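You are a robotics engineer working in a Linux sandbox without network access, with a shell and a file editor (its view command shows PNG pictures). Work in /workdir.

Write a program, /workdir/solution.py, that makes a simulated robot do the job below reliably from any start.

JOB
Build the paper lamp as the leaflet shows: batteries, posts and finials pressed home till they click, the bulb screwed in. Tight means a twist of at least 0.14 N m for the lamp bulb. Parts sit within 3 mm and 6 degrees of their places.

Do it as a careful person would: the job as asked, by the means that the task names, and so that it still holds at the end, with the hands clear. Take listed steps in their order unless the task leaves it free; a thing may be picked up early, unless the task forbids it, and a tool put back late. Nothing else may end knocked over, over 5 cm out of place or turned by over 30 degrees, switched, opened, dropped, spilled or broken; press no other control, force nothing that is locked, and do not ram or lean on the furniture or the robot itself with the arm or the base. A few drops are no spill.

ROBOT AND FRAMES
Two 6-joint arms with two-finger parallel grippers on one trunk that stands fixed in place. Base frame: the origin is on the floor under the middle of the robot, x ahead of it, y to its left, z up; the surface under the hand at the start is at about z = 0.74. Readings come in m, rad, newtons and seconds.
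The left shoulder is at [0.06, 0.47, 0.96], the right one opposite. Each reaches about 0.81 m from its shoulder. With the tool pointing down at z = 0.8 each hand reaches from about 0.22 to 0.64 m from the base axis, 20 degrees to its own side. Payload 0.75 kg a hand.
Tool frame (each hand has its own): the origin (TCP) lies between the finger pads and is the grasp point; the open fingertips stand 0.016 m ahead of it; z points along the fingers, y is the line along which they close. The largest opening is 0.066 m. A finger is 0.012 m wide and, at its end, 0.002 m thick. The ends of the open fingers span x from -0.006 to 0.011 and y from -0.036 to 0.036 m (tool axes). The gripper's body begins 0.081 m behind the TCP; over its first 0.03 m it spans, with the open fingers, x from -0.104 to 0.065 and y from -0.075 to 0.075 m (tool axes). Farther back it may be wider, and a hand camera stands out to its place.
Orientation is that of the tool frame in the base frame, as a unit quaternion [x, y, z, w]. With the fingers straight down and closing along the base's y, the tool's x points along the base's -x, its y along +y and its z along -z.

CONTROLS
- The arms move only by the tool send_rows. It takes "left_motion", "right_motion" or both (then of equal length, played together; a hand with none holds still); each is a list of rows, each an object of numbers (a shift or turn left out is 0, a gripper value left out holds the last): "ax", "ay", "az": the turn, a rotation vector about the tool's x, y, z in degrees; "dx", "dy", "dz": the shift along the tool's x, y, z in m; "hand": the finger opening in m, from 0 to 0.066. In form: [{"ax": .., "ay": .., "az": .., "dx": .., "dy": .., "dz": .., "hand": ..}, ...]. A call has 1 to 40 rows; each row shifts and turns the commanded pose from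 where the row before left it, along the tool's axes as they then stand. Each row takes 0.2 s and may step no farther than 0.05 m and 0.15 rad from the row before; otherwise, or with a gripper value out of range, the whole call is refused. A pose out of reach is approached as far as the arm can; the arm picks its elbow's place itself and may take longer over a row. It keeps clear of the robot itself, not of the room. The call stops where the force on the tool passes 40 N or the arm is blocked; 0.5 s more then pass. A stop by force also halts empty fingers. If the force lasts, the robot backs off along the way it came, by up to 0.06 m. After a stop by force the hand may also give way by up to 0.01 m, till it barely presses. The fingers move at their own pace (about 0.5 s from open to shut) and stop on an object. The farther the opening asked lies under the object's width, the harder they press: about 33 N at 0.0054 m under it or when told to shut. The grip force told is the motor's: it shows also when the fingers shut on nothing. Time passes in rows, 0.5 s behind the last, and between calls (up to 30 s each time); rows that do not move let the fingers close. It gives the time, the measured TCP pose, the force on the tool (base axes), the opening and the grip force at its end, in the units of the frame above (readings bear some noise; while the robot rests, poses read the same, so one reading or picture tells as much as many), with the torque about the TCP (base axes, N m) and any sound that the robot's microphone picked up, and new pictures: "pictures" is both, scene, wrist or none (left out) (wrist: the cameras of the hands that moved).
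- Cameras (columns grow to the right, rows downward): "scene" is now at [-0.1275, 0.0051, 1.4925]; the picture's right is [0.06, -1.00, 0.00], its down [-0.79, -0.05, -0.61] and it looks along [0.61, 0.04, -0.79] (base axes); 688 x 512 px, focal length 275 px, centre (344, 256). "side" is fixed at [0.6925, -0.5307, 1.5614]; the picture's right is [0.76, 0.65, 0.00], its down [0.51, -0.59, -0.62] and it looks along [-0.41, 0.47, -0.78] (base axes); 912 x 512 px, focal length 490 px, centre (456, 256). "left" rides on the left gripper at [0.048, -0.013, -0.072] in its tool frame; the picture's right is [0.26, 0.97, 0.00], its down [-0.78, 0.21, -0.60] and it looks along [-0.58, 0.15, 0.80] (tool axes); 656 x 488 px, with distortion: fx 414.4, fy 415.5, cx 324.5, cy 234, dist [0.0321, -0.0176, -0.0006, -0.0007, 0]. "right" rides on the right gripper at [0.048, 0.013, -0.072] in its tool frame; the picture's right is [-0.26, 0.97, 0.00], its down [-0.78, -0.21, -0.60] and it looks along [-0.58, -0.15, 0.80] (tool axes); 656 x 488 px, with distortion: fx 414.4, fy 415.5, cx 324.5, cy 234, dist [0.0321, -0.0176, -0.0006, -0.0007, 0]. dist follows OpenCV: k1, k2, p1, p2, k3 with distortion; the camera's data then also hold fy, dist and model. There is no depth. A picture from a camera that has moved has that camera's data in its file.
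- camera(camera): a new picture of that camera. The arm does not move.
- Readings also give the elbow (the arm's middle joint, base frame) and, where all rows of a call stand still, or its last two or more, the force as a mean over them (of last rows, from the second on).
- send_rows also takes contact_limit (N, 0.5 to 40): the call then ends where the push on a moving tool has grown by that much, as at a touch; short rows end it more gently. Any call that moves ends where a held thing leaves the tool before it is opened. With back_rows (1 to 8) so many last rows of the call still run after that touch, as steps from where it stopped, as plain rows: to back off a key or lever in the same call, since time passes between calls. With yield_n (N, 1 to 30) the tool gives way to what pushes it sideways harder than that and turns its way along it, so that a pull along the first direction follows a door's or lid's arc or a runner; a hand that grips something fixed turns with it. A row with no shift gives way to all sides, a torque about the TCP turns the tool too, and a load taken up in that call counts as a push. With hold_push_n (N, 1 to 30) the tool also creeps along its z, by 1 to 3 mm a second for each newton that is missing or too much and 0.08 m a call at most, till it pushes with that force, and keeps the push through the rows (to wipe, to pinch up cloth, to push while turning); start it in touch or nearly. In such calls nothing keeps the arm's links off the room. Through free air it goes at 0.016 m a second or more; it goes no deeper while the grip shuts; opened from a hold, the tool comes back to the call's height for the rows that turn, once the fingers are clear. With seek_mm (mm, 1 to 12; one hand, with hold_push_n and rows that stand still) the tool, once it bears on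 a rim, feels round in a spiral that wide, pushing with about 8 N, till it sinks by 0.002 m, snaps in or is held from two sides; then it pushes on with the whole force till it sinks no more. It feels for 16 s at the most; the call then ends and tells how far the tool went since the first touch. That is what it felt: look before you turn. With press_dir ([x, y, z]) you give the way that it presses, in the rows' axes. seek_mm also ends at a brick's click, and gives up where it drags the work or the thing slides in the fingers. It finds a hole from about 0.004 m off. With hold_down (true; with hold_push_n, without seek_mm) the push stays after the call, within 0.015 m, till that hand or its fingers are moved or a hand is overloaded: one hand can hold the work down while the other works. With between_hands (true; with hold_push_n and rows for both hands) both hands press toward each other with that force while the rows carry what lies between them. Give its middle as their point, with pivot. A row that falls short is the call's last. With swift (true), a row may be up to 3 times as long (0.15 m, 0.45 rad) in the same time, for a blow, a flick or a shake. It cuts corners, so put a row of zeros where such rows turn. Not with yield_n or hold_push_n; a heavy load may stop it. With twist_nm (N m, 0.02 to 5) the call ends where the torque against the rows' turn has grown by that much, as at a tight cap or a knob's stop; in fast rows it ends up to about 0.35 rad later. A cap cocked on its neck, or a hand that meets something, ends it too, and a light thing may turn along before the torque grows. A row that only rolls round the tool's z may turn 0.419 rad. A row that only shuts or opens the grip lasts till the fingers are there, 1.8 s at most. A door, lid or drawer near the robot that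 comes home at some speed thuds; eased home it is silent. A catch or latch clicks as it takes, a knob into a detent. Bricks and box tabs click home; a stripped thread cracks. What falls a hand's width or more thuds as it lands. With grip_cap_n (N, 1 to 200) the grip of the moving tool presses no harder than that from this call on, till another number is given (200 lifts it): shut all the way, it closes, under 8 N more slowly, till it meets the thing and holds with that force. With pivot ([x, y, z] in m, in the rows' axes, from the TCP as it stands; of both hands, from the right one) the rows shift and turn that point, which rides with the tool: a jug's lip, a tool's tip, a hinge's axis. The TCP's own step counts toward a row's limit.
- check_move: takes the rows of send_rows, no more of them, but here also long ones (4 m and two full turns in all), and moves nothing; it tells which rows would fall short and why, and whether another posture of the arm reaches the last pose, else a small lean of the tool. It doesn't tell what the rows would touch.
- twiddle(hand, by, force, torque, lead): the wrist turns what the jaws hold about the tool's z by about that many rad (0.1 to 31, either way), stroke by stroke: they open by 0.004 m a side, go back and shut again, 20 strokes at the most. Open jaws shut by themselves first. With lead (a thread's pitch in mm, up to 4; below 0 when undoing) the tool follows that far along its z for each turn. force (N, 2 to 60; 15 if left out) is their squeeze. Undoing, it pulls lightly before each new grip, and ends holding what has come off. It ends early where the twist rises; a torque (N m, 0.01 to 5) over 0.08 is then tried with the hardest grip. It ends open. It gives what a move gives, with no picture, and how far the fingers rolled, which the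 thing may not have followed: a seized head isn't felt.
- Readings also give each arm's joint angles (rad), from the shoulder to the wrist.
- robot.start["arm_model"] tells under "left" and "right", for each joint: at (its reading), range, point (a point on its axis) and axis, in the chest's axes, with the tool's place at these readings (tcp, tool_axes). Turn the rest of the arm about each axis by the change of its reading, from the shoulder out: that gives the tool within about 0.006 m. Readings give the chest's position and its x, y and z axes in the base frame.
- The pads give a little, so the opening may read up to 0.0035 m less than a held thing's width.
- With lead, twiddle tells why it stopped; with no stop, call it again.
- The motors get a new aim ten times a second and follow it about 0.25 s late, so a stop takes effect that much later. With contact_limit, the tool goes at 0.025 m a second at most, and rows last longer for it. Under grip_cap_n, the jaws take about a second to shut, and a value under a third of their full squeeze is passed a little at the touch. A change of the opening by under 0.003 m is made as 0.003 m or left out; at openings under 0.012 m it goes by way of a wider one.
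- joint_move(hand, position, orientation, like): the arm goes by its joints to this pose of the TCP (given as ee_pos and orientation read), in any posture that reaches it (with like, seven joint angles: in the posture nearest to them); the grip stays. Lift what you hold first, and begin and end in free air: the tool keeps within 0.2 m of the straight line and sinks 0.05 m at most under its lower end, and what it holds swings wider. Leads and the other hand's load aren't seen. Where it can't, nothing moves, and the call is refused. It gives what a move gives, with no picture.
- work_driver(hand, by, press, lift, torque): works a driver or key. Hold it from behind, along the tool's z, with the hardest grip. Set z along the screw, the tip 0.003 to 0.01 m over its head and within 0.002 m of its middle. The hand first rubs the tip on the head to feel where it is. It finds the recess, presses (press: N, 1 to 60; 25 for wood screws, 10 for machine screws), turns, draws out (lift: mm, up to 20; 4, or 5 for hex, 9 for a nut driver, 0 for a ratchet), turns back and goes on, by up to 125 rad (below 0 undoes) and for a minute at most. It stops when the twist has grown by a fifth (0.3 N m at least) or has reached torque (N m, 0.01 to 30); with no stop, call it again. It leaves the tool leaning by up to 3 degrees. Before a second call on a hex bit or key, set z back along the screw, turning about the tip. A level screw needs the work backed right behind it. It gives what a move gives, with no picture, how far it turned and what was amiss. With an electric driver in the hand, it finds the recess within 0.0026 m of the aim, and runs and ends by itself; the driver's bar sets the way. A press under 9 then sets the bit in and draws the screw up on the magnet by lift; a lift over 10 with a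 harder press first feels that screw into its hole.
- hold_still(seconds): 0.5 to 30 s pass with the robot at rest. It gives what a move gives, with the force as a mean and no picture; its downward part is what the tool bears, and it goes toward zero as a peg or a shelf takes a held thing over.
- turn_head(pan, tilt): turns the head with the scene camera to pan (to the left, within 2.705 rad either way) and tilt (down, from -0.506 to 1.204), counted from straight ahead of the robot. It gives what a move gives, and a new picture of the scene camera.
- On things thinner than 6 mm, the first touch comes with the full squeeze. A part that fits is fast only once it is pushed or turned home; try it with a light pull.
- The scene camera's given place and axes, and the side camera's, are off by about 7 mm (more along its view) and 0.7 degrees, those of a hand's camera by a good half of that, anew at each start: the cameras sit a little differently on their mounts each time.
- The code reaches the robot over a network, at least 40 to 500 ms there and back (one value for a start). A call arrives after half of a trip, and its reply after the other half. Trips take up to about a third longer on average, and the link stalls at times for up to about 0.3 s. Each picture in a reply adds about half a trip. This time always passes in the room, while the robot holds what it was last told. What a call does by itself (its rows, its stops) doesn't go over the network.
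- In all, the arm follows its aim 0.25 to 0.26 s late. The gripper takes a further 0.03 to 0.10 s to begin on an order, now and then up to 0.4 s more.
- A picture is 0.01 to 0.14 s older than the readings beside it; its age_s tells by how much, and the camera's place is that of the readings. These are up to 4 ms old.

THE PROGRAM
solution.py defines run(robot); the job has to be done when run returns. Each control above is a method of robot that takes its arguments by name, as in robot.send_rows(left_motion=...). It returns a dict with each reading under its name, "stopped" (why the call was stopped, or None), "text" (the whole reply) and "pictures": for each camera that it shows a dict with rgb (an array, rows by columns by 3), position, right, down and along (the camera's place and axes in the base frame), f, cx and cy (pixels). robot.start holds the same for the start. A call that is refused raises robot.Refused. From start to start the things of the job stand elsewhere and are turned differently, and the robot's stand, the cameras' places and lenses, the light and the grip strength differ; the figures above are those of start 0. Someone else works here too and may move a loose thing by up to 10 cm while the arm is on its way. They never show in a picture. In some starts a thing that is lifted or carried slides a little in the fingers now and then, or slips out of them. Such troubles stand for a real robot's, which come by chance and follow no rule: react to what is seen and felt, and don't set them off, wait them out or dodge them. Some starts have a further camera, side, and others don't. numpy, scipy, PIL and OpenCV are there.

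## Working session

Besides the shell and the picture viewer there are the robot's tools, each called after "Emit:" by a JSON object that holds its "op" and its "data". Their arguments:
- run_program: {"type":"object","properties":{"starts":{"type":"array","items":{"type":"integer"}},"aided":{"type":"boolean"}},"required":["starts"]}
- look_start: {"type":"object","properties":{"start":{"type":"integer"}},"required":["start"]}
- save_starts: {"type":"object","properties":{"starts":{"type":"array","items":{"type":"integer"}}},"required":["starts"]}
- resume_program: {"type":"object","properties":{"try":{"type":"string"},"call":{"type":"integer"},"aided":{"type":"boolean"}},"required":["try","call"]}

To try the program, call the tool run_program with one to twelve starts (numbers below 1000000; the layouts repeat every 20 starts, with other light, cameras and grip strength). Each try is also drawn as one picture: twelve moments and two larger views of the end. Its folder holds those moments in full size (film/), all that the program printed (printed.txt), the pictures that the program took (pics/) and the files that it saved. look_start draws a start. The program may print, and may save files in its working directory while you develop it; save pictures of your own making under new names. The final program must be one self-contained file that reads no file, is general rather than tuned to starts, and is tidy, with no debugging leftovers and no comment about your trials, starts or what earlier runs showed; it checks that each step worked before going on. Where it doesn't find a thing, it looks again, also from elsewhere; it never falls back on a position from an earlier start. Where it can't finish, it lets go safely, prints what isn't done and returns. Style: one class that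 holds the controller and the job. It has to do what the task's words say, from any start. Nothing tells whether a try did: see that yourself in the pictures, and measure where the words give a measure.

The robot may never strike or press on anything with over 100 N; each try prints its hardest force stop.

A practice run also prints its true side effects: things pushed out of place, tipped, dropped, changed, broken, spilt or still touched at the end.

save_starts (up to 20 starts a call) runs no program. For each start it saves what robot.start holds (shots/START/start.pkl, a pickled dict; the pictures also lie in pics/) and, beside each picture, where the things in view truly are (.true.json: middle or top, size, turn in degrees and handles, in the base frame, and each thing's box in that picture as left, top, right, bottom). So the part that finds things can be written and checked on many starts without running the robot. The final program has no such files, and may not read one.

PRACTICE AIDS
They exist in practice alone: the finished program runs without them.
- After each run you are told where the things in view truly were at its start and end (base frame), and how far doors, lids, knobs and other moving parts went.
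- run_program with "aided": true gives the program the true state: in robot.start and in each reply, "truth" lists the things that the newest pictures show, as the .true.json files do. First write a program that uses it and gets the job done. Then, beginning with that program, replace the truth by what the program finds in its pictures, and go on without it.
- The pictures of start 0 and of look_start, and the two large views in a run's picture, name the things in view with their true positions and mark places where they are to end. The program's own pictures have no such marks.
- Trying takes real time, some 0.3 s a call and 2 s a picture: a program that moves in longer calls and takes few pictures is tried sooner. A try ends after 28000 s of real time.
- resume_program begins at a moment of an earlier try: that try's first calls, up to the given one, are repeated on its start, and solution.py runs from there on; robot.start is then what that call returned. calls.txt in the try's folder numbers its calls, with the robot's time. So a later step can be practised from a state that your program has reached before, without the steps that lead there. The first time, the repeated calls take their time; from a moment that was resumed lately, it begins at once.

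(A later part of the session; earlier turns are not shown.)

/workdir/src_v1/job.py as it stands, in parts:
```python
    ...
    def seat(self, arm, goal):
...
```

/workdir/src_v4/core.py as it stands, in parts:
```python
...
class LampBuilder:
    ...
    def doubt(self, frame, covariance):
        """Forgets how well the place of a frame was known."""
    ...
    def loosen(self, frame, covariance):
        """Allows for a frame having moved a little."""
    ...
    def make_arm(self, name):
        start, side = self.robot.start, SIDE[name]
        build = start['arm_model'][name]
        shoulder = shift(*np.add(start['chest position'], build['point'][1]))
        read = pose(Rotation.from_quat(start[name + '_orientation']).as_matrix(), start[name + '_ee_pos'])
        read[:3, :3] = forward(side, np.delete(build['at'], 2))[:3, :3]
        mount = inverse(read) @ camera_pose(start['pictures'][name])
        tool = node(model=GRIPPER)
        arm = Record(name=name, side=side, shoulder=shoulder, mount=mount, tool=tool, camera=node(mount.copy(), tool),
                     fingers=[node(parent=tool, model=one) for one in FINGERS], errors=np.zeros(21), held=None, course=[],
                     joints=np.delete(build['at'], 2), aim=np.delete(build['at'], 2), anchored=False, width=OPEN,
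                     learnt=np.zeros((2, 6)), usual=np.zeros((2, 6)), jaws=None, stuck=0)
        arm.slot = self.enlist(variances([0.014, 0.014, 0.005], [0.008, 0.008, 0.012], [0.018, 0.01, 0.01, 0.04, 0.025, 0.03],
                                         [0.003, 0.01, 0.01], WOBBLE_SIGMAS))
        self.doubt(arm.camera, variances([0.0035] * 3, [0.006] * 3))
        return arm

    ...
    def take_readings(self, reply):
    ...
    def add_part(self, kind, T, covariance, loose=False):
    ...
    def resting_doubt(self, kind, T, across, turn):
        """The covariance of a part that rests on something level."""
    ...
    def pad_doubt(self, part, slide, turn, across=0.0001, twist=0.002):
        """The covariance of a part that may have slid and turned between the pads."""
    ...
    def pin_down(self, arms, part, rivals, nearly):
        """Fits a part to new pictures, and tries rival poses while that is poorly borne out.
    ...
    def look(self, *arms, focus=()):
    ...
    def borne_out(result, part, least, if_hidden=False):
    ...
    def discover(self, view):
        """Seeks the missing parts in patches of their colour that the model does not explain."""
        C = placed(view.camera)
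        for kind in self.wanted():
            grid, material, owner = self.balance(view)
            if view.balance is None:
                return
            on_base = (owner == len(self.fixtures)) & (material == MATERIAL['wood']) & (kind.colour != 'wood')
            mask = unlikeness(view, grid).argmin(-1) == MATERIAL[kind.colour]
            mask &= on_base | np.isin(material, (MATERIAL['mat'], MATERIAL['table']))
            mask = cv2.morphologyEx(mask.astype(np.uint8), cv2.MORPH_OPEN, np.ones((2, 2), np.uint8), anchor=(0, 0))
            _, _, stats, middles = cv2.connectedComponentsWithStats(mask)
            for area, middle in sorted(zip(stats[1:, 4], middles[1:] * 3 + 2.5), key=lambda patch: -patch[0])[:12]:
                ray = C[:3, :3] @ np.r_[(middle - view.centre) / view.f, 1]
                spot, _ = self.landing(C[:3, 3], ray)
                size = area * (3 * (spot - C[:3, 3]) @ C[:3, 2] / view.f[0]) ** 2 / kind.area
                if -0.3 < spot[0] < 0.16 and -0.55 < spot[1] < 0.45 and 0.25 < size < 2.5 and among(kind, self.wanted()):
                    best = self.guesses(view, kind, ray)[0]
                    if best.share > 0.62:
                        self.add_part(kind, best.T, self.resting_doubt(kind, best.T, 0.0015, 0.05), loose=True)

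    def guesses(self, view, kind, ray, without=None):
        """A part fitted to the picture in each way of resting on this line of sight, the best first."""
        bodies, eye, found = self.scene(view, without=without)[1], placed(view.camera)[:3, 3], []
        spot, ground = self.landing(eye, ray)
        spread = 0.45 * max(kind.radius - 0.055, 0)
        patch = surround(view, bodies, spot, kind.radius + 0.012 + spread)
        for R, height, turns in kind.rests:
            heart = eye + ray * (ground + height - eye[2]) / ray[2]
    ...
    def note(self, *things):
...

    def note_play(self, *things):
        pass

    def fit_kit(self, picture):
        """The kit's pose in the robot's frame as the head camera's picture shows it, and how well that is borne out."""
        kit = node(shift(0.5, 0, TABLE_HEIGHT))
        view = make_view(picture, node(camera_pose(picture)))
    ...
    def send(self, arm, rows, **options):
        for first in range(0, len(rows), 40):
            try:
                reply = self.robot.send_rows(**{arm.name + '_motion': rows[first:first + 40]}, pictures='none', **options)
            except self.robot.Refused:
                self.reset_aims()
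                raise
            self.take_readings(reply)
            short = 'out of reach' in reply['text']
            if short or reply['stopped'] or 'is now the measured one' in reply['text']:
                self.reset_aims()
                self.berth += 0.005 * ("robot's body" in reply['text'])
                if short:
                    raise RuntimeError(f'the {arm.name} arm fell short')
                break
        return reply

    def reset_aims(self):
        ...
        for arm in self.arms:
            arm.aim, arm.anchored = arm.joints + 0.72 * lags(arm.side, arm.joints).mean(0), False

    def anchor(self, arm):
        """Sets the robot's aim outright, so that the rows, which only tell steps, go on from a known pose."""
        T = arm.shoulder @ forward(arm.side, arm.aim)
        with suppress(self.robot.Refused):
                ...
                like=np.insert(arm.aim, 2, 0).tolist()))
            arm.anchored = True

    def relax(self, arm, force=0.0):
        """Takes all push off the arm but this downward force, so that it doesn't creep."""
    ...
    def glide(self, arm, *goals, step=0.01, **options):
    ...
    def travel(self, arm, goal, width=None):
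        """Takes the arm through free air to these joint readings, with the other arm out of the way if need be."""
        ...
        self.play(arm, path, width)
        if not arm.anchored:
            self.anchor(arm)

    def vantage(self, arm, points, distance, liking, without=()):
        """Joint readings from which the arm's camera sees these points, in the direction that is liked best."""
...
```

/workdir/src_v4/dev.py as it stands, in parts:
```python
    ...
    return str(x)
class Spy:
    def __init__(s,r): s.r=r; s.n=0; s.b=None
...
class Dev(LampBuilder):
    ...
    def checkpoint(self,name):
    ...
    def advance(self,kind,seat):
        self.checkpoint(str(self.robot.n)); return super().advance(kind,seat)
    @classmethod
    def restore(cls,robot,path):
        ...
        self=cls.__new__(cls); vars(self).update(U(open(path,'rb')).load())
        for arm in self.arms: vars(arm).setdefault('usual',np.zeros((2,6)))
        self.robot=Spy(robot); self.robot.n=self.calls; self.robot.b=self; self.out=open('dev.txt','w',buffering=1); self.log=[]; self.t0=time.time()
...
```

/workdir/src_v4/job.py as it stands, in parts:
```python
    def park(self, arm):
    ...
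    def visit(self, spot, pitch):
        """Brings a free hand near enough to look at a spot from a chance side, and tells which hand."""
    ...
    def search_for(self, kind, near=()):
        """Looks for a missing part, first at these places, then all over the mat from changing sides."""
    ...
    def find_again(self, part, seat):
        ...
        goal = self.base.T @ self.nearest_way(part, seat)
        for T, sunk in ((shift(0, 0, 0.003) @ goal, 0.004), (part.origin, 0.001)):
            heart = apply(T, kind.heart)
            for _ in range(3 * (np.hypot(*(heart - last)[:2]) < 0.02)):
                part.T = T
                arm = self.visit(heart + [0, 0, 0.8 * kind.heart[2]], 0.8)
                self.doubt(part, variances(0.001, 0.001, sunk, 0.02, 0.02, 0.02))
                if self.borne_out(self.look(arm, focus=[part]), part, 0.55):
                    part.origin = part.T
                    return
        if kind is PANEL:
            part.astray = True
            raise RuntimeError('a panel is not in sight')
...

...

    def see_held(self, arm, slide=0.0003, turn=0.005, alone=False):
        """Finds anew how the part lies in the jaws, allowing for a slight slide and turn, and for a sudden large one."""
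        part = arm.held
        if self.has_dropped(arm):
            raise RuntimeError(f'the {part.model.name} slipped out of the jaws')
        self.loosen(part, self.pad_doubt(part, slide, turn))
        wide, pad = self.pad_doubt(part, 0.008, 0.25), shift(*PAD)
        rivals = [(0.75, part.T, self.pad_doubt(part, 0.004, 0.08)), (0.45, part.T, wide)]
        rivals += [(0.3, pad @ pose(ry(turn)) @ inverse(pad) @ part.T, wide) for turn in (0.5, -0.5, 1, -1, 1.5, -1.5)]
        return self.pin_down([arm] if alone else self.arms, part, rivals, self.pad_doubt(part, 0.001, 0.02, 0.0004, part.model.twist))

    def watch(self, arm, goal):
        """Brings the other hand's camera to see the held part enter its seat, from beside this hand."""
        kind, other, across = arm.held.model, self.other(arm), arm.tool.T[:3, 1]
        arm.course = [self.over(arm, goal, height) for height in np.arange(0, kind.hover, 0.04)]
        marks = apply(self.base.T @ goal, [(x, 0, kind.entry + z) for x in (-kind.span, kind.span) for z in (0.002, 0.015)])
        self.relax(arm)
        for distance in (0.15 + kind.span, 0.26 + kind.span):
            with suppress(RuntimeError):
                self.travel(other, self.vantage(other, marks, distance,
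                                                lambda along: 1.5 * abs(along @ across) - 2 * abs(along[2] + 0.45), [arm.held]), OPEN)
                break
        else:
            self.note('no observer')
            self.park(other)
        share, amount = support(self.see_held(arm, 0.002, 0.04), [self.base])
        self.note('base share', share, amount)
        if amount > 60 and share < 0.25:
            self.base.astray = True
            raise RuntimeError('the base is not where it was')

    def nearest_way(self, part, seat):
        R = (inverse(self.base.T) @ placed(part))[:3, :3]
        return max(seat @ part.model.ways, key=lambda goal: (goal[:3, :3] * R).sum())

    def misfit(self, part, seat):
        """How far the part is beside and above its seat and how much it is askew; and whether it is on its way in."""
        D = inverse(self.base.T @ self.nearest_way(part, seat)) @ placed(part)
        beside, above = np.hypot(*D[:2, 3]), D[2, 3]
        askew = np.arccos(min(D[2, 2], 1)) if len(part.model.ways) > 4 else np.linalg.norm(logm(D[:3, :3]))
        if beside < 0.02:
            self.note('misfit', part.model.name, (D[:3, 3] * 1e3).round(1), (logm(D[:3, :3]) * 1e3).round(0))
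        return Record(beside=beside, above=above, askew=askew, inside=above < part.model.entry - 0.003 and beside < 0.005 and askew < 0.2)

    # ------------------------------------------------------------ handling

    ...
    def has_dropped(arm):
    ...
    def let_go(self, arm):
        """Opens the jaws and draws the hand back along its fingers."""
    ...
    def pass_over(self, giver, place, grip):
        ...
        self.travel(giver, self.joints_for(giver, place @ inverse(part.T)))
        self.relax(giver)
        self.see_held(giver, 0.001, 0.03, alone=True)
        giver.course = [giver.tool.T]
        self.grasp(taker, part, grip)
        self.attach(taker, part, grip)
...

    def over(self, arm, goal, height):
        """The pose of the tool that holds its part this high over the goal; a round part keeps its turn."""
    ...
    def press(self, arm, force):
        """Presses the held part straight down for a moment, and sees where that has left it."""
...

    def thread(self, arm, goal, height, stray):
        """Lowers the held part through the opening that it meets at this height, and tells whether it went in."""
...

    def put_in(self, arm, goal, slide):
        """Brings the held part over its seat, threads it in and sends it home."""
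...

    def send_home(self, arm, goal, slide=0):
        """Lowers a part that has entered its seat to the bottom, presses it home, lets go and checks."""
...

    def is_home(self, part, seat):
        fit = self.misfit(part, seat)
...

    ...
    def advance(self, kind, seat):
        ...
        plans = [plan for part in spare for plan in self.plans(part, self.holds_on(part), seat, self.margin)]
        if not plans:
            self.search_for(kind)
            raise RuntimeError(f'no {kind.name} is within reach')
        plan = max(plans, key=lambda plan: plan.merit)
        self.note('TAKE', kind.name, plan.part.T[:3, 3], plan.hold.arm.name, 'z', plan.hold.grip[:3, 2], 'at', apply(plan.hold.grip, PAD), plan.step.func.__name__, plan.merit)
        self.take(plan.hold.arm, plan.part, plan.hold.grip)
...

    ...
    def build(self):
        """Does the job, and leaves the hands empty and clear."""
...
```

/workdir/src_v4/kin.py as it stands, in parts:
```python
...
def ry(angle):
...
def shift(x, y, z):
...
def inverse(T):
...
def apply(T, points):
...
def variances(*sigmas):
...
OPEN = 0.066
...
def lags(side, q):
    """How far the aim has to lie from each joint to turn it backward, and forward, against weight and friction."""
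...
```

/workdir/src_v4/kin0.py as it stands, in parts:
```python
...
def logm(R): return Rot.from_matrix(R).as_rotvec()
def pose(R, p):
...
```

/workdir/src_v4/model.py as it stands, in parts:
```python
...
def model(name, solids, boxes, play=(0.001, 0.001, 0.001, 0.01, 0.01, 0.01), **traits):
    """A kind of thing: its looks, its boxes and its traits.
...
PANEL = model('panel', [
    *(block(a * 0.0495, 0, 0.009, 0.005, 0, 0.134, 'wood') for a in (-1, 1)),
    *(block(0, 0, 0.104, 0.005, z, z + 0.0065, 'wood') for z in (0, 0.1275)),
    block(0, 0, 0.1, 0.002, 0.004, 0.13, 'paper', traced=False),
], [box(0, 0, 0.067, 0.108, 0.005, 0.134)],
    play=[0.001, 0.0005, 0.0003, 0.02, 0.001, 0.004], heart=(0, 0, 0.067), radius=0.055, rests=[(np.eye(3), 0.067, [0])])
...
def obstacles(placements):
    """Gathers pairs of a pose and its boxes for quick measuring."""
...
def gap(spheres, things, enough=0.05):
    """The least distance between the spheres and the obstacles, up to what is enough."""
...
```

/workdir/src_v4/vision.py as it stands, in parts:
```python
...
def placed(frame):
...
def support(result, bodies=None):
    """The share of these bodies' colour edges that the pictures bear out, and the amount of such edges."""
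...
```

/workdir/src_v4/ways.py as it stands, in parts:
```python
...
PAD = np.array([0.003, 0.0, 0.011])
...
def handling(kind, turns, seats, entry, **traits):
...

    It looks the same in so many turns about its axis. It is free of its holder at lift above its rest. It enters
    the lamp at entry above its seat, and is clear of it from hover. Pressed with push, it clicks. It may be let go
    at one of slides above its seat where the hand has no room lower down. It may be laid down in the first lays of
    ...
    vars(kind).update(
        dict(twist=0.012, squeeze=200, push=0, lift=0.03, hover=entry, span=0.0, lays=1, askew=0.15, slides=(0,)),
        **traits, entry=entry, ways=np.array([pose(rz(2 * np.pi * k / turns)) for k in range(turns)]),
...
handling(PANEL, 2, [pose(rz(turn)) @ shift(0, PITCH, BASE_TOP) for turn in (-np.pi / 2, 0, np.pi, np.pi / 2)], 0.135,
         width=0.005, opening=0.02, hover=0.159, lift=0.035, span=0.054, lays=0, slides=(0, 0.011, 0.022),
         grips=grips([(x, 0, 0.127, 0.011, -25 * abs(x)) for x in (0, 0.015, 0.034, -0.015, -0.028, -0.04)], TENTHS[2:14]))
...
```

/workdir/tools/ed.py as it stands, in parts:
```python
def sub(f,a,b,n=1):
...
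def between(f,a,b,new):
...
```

```bash
cd /workdir; cat tools/ed.py; cat > /tmp/e.py <<'E'
exec(open('/workdir/tools/ed.py').read())
# --- anchoring
sub('core.py',"aim=np.delete(build['at'], 2), anchored=False, width=OPEN,","aim=np.delete(build['at'], 2), drift=np.inf, width=OPEN,")
sub('core.py',"arm.aim, arm.anchored = arm.joints + 0.72 * lags(arm.side, arm.joints).mean(0), False","arm.aim, arm.drift = arm.joints + 0.72 * lags(arm.side, arm.joints).mean(0), np.inf")
sub('core.py','''"""Sets the robot's aim outright, so that the rows, which only tell steps, go on from a known pose."""''','''"""Sets the robot's aim outright. The rows only tell steps, so the aim drifts with the calls."""''')
sub('core.py',"            arm.anchored = True\n","            arm.drift = 0\n")
sub('core.py',"        if not arm.anchored:\n","        if arm.drift > 8:\n")
sub('core.py',"            self.take_readings(reply)\n            short =","            self.take_readings(reply)\n            arm.drift += 1\n            short =")
# --- phantoms
sub('core.py',"""                    if best.share > 0.62:
                        self.add_part(kind, best.T, self.resting_doubt(kind, best.T, 0.0015, 0.05), loose=True)
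""","""                    if best.share > 0.62:
                        self.drop_doubles(kind, best.T)
                        self.add_part(kind, best.T, self.resting_doubt(kind, best.T, 0.0015, 0.05), loose=True)

    def drop_doubles(self, kind, T):
        \"\"\"Forgets smaller loose parts that would lie within a part at T: they were bits of it.\"\"\"
        things = obstacles([(T, kind.boxes)])
        self.parts = [part for part in self.parts if not part.loose or part.model.radius >= kind.radius
                      or gap(np.r_[apply(placed(part), part.model.heart), 0][None], things) > 0]
""")
sub('job.py',"""        if not plans:
            self.search_for(kind)
            raise""","""        if not plans:
            self.search_for(kind)
            for part in self.parts:
                part.astray = part.loose and self.setbacks in (2, 7) and (part.model is kind or self.setbacks > 2)
            raise""")
# --- held parts
between('job.py',"    def see_held(","    def nearest_way(",'''    def see_held(self, arm, slide=0.0003, turn=0.005, alone=False):
        """Finds anew how the part lies in the jaws, allowing for a slight slide and turn, and for a sudden large one.

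        A panel that is only seen edge on can't tell of a large one."""
        part, arms = arm.held, [arm] if alone else self.arms
        if self.has_dropped(arm):
            raise RuntimeError(f'the {part.model.name} slipped out of the jaws')
        self.loosen(part, self.pad_doubt(part, slide, turn))
        wide, pad = self.pad_doubt(part, 0.008, 0.25), shift(*PAD)
        rivals = [(0.75, part.T, self.pad_doubt(part, 0.004, 0.08)), (0.45, part.T, wide)]
        rivals += [(0.3, pad @ pose(ry(turn)) @ inverse(pad) @ part.T, wide) for turn in (0.5, -0.5, 1, -1, 1.5, -1.5)]
        eyes = np.array([(inverse(placed(part)) @ placed(seer.camera))[:3, 3] for seer in arms]) - part.model.heart
        if part.model is PANEL and (np.abs(eyes[:, 1]) < 0.35 * np.linalg.norm(eyes, axis=1)).all():
            rivals = []
        return self.pin_down(arms, part, rivals, self.pad_doubt(part, 0.001, 0.02, 0.0004, part.model.twist))

    def observe(self, arm, marks):
        """Brings the other hand's camera to see these points from beside this hand, and looks at the held part."""
        kind, other, across = arm.held.model, self.other(arm), arm.tool.T[:3, 1]
        self.relax(arm)
        for distance in (0.15 + kind.span, 0.26 + kind.span):
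            with suppress(RuntimeError):
                self.travel(other, self.vantage(other, marks, distance,
                                                lambda along: 1.5 * abs(along @ across) - 2 * abs(along[2] + 0.45), [arm.held]), OPEN)
                break
        else:
            self.note('no observer')
            self.park(other)
        return self.see_held(arm, 0.002, 0.04)

    def inspect(self, arm):
        """Looks at the held part from the side, where it is."""
        arm.course = [arm.tool.T]
        self.observe(arm, apply(placed(arm.held), [arm.held.model.heart]))

    def watch(self, arm, goal):
        """Brings the other hand's camera to see the held part enter its seat."""
        kind = arm.held.model
        arm.course = [self.over(arm, goal, height) for height in np.arange(0, kind.hover, 0.04)]
        marks = apply(self.base.T @ goal, [(x, 0, kind.entry + z) for x in (-kind.span, kind.span) for z in (0.002, 0.015)])
        share, amount = support(self.observe(arm, marks), [self.base])
        self.note('base share', share, amount)
        if amount > 60 and share < 0.25:
            self.base.astray = True
            raise RuntimeError('the base is not where it was')

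''')
sub('job.py',"""        self.relax(giver)
        self.see_held(giver, 0.001, 0.03, alone=True)
        giver.course = [giver.tool.T]
""","""        self.inspect(giver)
""")
sub('job.py',"""        if not plans:
            raise RuntimeError(f'no way leads on""","""        if not plans:
            self.inspect(arm)
            raise RuntimeError(f'no way leads on""")
between('job.py',"    def misfit(","    # ------------------------------------------------------------ handling",'''    def misfit(self, part, seat):
        """How far the part is beside and above its seat, and its highest corner; its tilt; and whether it is safely in."""
        kind, D = part.model, inverse(self.base.T @ self.nearest_way(part, seat)) @ placed(part)
        beside, above, corner = np.hypot(*D[:2, 3]), D[2, 3], D[2, 3] + kind.span * np.hypot(*D[2, :2])
        askew = np.arccos(min(D[2, 2], 1)) if len(kind.ways) > 4 else np.linalg.norm(logm(D[:3, :3]))
        self.note_misfit(kind, D)
        return Record(beside=beside, above=above, corner=corner, askew=askew, inside=corner < kind.secure and beside < 0.005 and askew < 0.2)

''')
sub('core.py',"    def note_play(self, *things):\n        pass\n","    def note_play(self, *things):\n        pass\n\n    def note_misfit(self, *things):\n        pass\n")
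sub('dev.py',"    def note_play(","""    def note_misfit(self,kind,D):
        s=(self.robot.n,kind.name,D[:3,3].round(5).tolist())
        if np.hypot(*D[:2,3])<0.02 and s!=vars(self).get('last_misfit'): self.note('misfit',kind.name,(D[:3,3]*1e3).round(1),(logm(D[:3,:3])*1e3).round(0))
        self.last_misfit=s
    def note_play(""")
sub('dev.py',"        self.checkpoint(str(self.robot.n)); return super().advance(kind,seat)","        if self.clock>LIMIT: raise TimeoutError('dev limit')\n        self.checkpoint(str(self.robot.n)); return super().advance(kind,seat)")
sub('dev.py',"class Spy:","LIMIT=2700\nclass Spy:")
sub('dev.py',"        for arm in self.arms: vars(arm).setdefault('usual',np.zeros((2,6)))","        for arm in self.arms: vars(arm).setdefault('drift',np.inf)")
sub('ways.py',"hover=entry, span=0.0,","hover=entry, secure=entry - 0.003, span=0.0,")
sub('ways.py',"opening=0.02, hover=0.159, lift","opening=0.02, hover=0.159, secure=0.06, lift")
sub('ways.py',"""It enters
    the lamp at entry above its seat, and is clear of it from hover. Pressed""","""It enters
    the lamp at entry above its seat, is clear of it from hover and can't fall out below secure. Pressed""")
between('job.py',"    def thread(","    def put_in(",'''    def back_out(self, arm, goal, height):
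        """Draws the held part straight up, till it is clear of the opening at this height."""
        self.note('RETRY')
        rise = height + 0.005 - min(self.misfit(arm.held, goal).above, height)
        self.glide(arm, shift(0, 0, rise) @ arm.tool.T, step=0.004, free=False)
        self.see_held(arm, 0.0007, 0.03)

    def thread(self, arm, goal, height, stray):
        """Lowers the held part through the opening that it meets at this height, and tells whether it went in."""
        part, aside = arm.held, shift(*self.rng.normal(0, stray, 2), 0)
        for _ in range(2):
            if self.misfit(part, goal).askew > 0.25:
                raise RuntimeError(f'the {part.model.name} has turned in the jaws')
            self.glide(arm, self.over(arm, goal, height + 0.007), step=0.005, rest=1)
            self.see_held(arm)
            if self.misfit(part, goal).beside < 0.0015:
                break
        depth = np.clip(0.08 * height, 0.007, 0.012)
        self.glide(arm, *(aside @ self.over(arm, goal, height + way) for way in (0.0055, -depth)), step=0.002, rest=1, free=False)
        self.see_held(arm, 0.0007, 0.03)
        for force, least in ((5, -0.002), (9, 0.001)):
            fit = self.misfit(part, goal)
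            if least < height - fit.corner < 0.005 and fit.beside < 0.003 and not self.clicked:
                self.press(arm, force)
        fit = self.misfit(part, goal)
        if self.clicked or (fit.corner < height - 0.004 and fit.beside < 0.004 and fit.askew < 0.15):
            return True
        self.back_out(arm, goal, height)
        return False

''')
between('job.py',"    def send_home(","    def is_home(",'''    def straighten(self, arm, goal):
        """Brings the pads back in line with the seat, if they drag the part aside in it."""
        part, pads = arm.held, apply(arm.tool.T, PAD)
        miss = (apply(self.base.T @ self.nearest_way(part, goal) @ inverse(placed(part)), pads) - pads) * [1, 1, 0]
        if np.linalg.norm(miss) > 0.002:
            self.note('STRAIGHTEN', miss * 1e3)
            self.glide(arm, shift(*miss) @ arm.tool.T, step=0.002, rest=1, free=False)

    def send_home(self, arm, goal, slide=0):
        """Lowers a part that has entered its seat to the bottom, presses it home, lets go and checks."""
        part, kind = arm.held, arm.held.model
        fit = self.misfit(part, goal)
        while fit.above > slide + (0.005 if kind.push else 0.002) and not self.clicked:
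            step = min(fit.above - slide, 0.032)
            self.glide(arm, self.over(arm, goal, fit.above - step), step=0.004, rest=1, free=False)
            self.see_held(arm, 0.0007, 0.02)
            before, fit = fit, self.misfit(part, goal)
            if before.above - fit.above < 0.5 * step or fit.beside > 0.005:
                break
        for force in np.array([1, 1.3, 1.6, 1.9]) * kind.push if kind.push else (4, 8):
            if not fit.inside or (self.clicked if kind.push else fit.above < 0.001 + 1.4 * slide):
                break
            if kind.push:
                self.straighten(arm, goal)
            self.press(arm, force)
            fit = self.misfit(part, goal)
        if not self.clicked and not fit.inside:
            self.back_out(arm, goal, kind.hover)
            raise RuntimeError(f'the {kind.name} does not go down')
        self.let_go(arm)
        part.loose, part.origin, part.pushes = False, part.T, part.pushes + 1
        seated = variances([0.001] * 3, [0.01] * 3)
        part.astray = not self.borne_out(self.pin_down(self.arms, part, [(0.85, self.base.T @ goal, seated)], seated), part, 0.25)

''')
between('job.py',"        for T, sunk in ((shift(0, 0, 0.003) @ goal","        if kind is PANEL:\n            part.astray",'''        for T, sunk in ((shift(0, 0, 0.003) @ goal, 0.004), (part.origin, 0.001)):
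            heart = apply(T, kind.heart)
            for tilt in (0.02, 0.04, 0.08, 0.02) if np.hypot(*(heart - last)[:2]) < 0.05 else ():
                part.T = T
                arm = self.visit(heart + [0, 0, 0.8 * kind.heart[2]], 0.8)
                self.doubt(part, variances(0.001, 0.001, sunk, tilt, tilt, 0.02))
                if self.borne_out(self.look(arm, focus=[part]), part, 0.55):
                    part.origin = part.T
                    return
''')
E
python3 /tmp/e.py; grep -n "anchored" src/core.py src/job.py src/dev.py tools/*.py
```

```text
def sub(f,a,b,n=1):
    f='/workdir/'+(f if '/' in f else 'src/'+f); s=open(f).read(); assert s.count(a)>=1,(f,a); assert n==0 or s.count(a)==n,(f,a,s.count(a)); open(f,'w').write(s.replace(a,b))
def between(f,a,b,new):
    f='/workdir/src/'+f; s=open(f).read(); i=s.index(a); j=s.index(b,i); open(f,'w').write(s[:i]+new+s[j:])
tools/dry.py:41:        for arm in s.arms: arm.learnt*=0; arm.usual*=0; arm.anchored=True; arm.aim=arm.joints; s.robot.r.T[arm.name]=forward(arm.side,arm.joints); s.robot.r.r[arm.name+'_grip_width']=arm.width
```

```bash
cd /workdir && cat build.sh && wc -l src/*.py && cat tools/dry.py && cat tools/dryall.sh
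```

```text
#!/bin/bash
# build.sh exp -> solution.py with dev harness
cd /workdir/src; cat kin.py vision.py model.py ways.py core.py $( [ -f job.py ] && echo job.py ) draw.py dev.py $(for f in "$@"; do echo $f.py; done) > ../solution.py; python3 -c "import ast;ast.parse(open('../solution.py').read())"
   647 src/core.py
    77 src/dev.py
    15 src/draw.py
    18 src/exp1.py
    31 src/exp10.py
    17 src/exp11.py
     2 src/exp12.py
    10 src/exp13.py
    35 src/exp14.py
    36 src/exp2.py
    26 src/exp3.py
   128 src/exp4.py
    19 src/exp5.py
    82 src/exp6.py
    26 src/exp7.py
    14 src/exp8.py
    17 src/exp9.py
    60 src/explib.py
     1 src/full.py
   709 src/job.py
   180 src/kin.py
    50 src/kin0.py
   206 src/model.py
    38 src/model0.py
    24 src/shapes0.py
    12 src/t1.py
   345 src/vision.py
   325 src/vision0.py
    59 src/ways.py
  3209 total
# kinematic dry run from the true places: dry.py START [NCHARS]
import pickle,sys,os,json,glob
K=int(sys.argv[1]); d='/tmp/dry/start'+sys.argv[1]; os.makedirs(d,exist_ok=True); os.chdir(d)
exec(compile(open('/workdir/solution.py').read(),'/workdir/solution.py','exec'))
class Fake:
    class Refused(Exception): pass
    def __init__(s,k):
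        s.start=pickle.load(open(f'/workdir/shots/{k}/start.pkl','rb')); s.r={k:v for k,v in s.start.items() if k not in('pictures','arm_model')}; s.r['text']=''
        s.sh={h:shift(*np.add(s.start['chest position'],s.start['arm_model'][h]['point'][1])) for h in SIDE}; s.T={h:forward(SIDE[h],np.delete(s.start[h+'_joint angles'],2)) for h in SIDE}
    def joint_move(s,hand,like,**k):
        s.T[hand]=forward(SIDE[hand],np.delete(like,2)); return s.send_rows()
    def camera(s,camera): return {'pictures':{camera:s.start['pictures'][camera]}}
    def send_rows(s,left_motion=None,right_motion=None,**k):
        for h,rows in(('left',left_motion),('right',right_motion)):
            for r in rows or []:
                d=np.array([r.get(k,0) for k in('dx','dy','dz','ax','ay','az')],float); d[3:]=np.radians(d[3:]); s.T[h]=s.T[h]@nudge(d); s.r['clock']+=0.2
                if 'hand' in r: s.r[h+'_grip_width']=r['hand'] or s.kind.width
            s.r[h+'_ee_pos']=(s.sh[h]@s.T[h])[:3,3]; s.r[h+'_joint angles']=np.insert(backward(SIDE[h],s.T[h]),2,0)
        s.r['clock']+=0.7
        return dict(s.r)
SAG*=0; FRICTION*=0; STIFFNESS*=1e6
def look(s,*a,**k): s.robot.r.r['clock']+=0.3*len(a); s.pics=getattr(s,'pics',0)+len(a); return Record(good=True,sights=[Record(view=None)])
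Dev.look=look; Dev.borne_out=lambda *a,**k:True; Dev.reconsider=lambda *a:False; Dev.checkpoint=lambda *a:None
Dev.pin_down=lambda s,arms,*a: look(s,*arms)
support=lambda *a:(1,100)
op=Dev.press
def press(s,arm,f): op(s,arm,f); s.clicked=f>9
Dev.press=press
og=Dev.shut
def shut(s,arm,kind): s.robot.r.kind=kind; return og(s,arm,kind)
Dev.shut=shut
ost=Dev.stroke
def stroke(s,arm,bulb,*r):
    q=arm.tool.T.copy(); ost(s,arm,bulb,*r); a=abs(logm(arm.tool.T[:3,:3]@q[:3,:3].T)[2]); bulb.T[2,3]-=a*0.00048
    if bulb.T[2,3]<0.031: bulb.T[2,3]=0.031; return 0.5
    return 0.1
Dev.stroke=stroke
def survey(s):
    if 'STATE' in os.environ:
        o=Dev.restore(s.robot.r,'/workdir/runs/'+os.environ['STATE']); keep={k:getattr(s,k) for k in('robot','out','berth')}; vars(s).update(vars(o)); vars(s).update(keep)
        for arm in s.arms: arm.learnt*=0; arm.usual*=0; arm.anchored=True; arm.aim=arm.joints; s.robot.r.T[arm.name]=forward(arm.side,arm.joints); s.robot.r.r[arm.name+'_grip_width']=arm.width
        return
    th={}
    for f in glob.glob(f'/workdir/shots/{K}/pics/*.true.json'):
        for t in json.load(open(f))['things']: th[t['name'],tuple(t['centre'])]=t
    fr=[t for t in th.values() if t['name']=='top frame'][0]['centre']; s.stand=shift(-fr[0],0.22-fr[1],-TABLE_HEIGHT)
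    for kind,T in LAYOUT: s.add_part(kind,T.copy(),variances(kind.play))
    s.base=s.parts[0]
    for t in th.values():
        kind={'lamp roof':ROOF,'lamp bulb':BULB,'lamp battery':BATTERY,'brass finial':FINIAL}.get(t['name'])
        if kind:
            yaw=np.radians(t['yaw']); rng=np.random.default_rng(K+len(s.parts)+int(os.environ.get('SEED',0))*100)
            for i in range(50):
                R=rz(yaw if t['tilt']<5 else yaw+rng.choice([-1,1])*np.pi/2 if kind is BATTERY else rng.uniform(0,7))@ry(np.radians(t['tilt']))
                T=pose(R,apply(s.stand,t['centre']))@shift(0,0,-t['size'][2]/2)
                if gap(moved(T,shell(kind.boxes,0.01)),s.surroundings(s.left,s.fixtures[:1],other_arm=False))>0: break
            s.add_part(kind,T,np.eye(6)*1e-6,loose=True)
    if s.wanted(): s.add_part(FINIAL,pose(rz(K)@LYING,(0.07,-0.43,0.005)) if K in(3,7,9,14) else shift(0.07,-0.33,0),np.eye(6)*1e-6,loose=True)
    for arm in s.arms: arm.tool.T=s.tool_at(arm,arm.joints)
    for arm in s.arms: s.park(arm)
Dev.survey=survey
on=Dev.note
Dev.note=lambda s,*a: on(s,*a) if 'V' in os.environ or a[0] not in('base share','misfit','closed','at part','pressed','lift','stroke') else None
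osv=Dev.save
Dev.save=lambda s:(s.note('pics',s.pics),osv(s))
DRY=True
run(Fake(K))
print(open('dev.txt').read()[-int(sys.argv[2]):])
#!/bin/bash
# dryall.sh "starts"
cd /workdir
echo $1 | tr ' ' '\n' | xargs -P2 -I{} sh -c "python3 tools/dry.py {} 1 >/dev/null 2>&1"
for k in $1; do f=/tmp/dry/start$k/dev.txt; echo "$k: $(grep -c DONE $f) done $(grep -c TAKE $f) takes $(grep -c 'STEP lay' $f) lay $(grep -c 'STEP pass' $f) pass $(grep -c 'no observer' $f) noobs $(grep -c ROOM $f) room | $(grep -E '^[A-Za-z]*Error' $f) $(grep SETBACK $f | cut -d' ' -f4- | uniq -c | tr -s ' \n' ' ') | $(grep pics $f) $(tail -1 $f | cut -d' ' -f3-4)"; done
```

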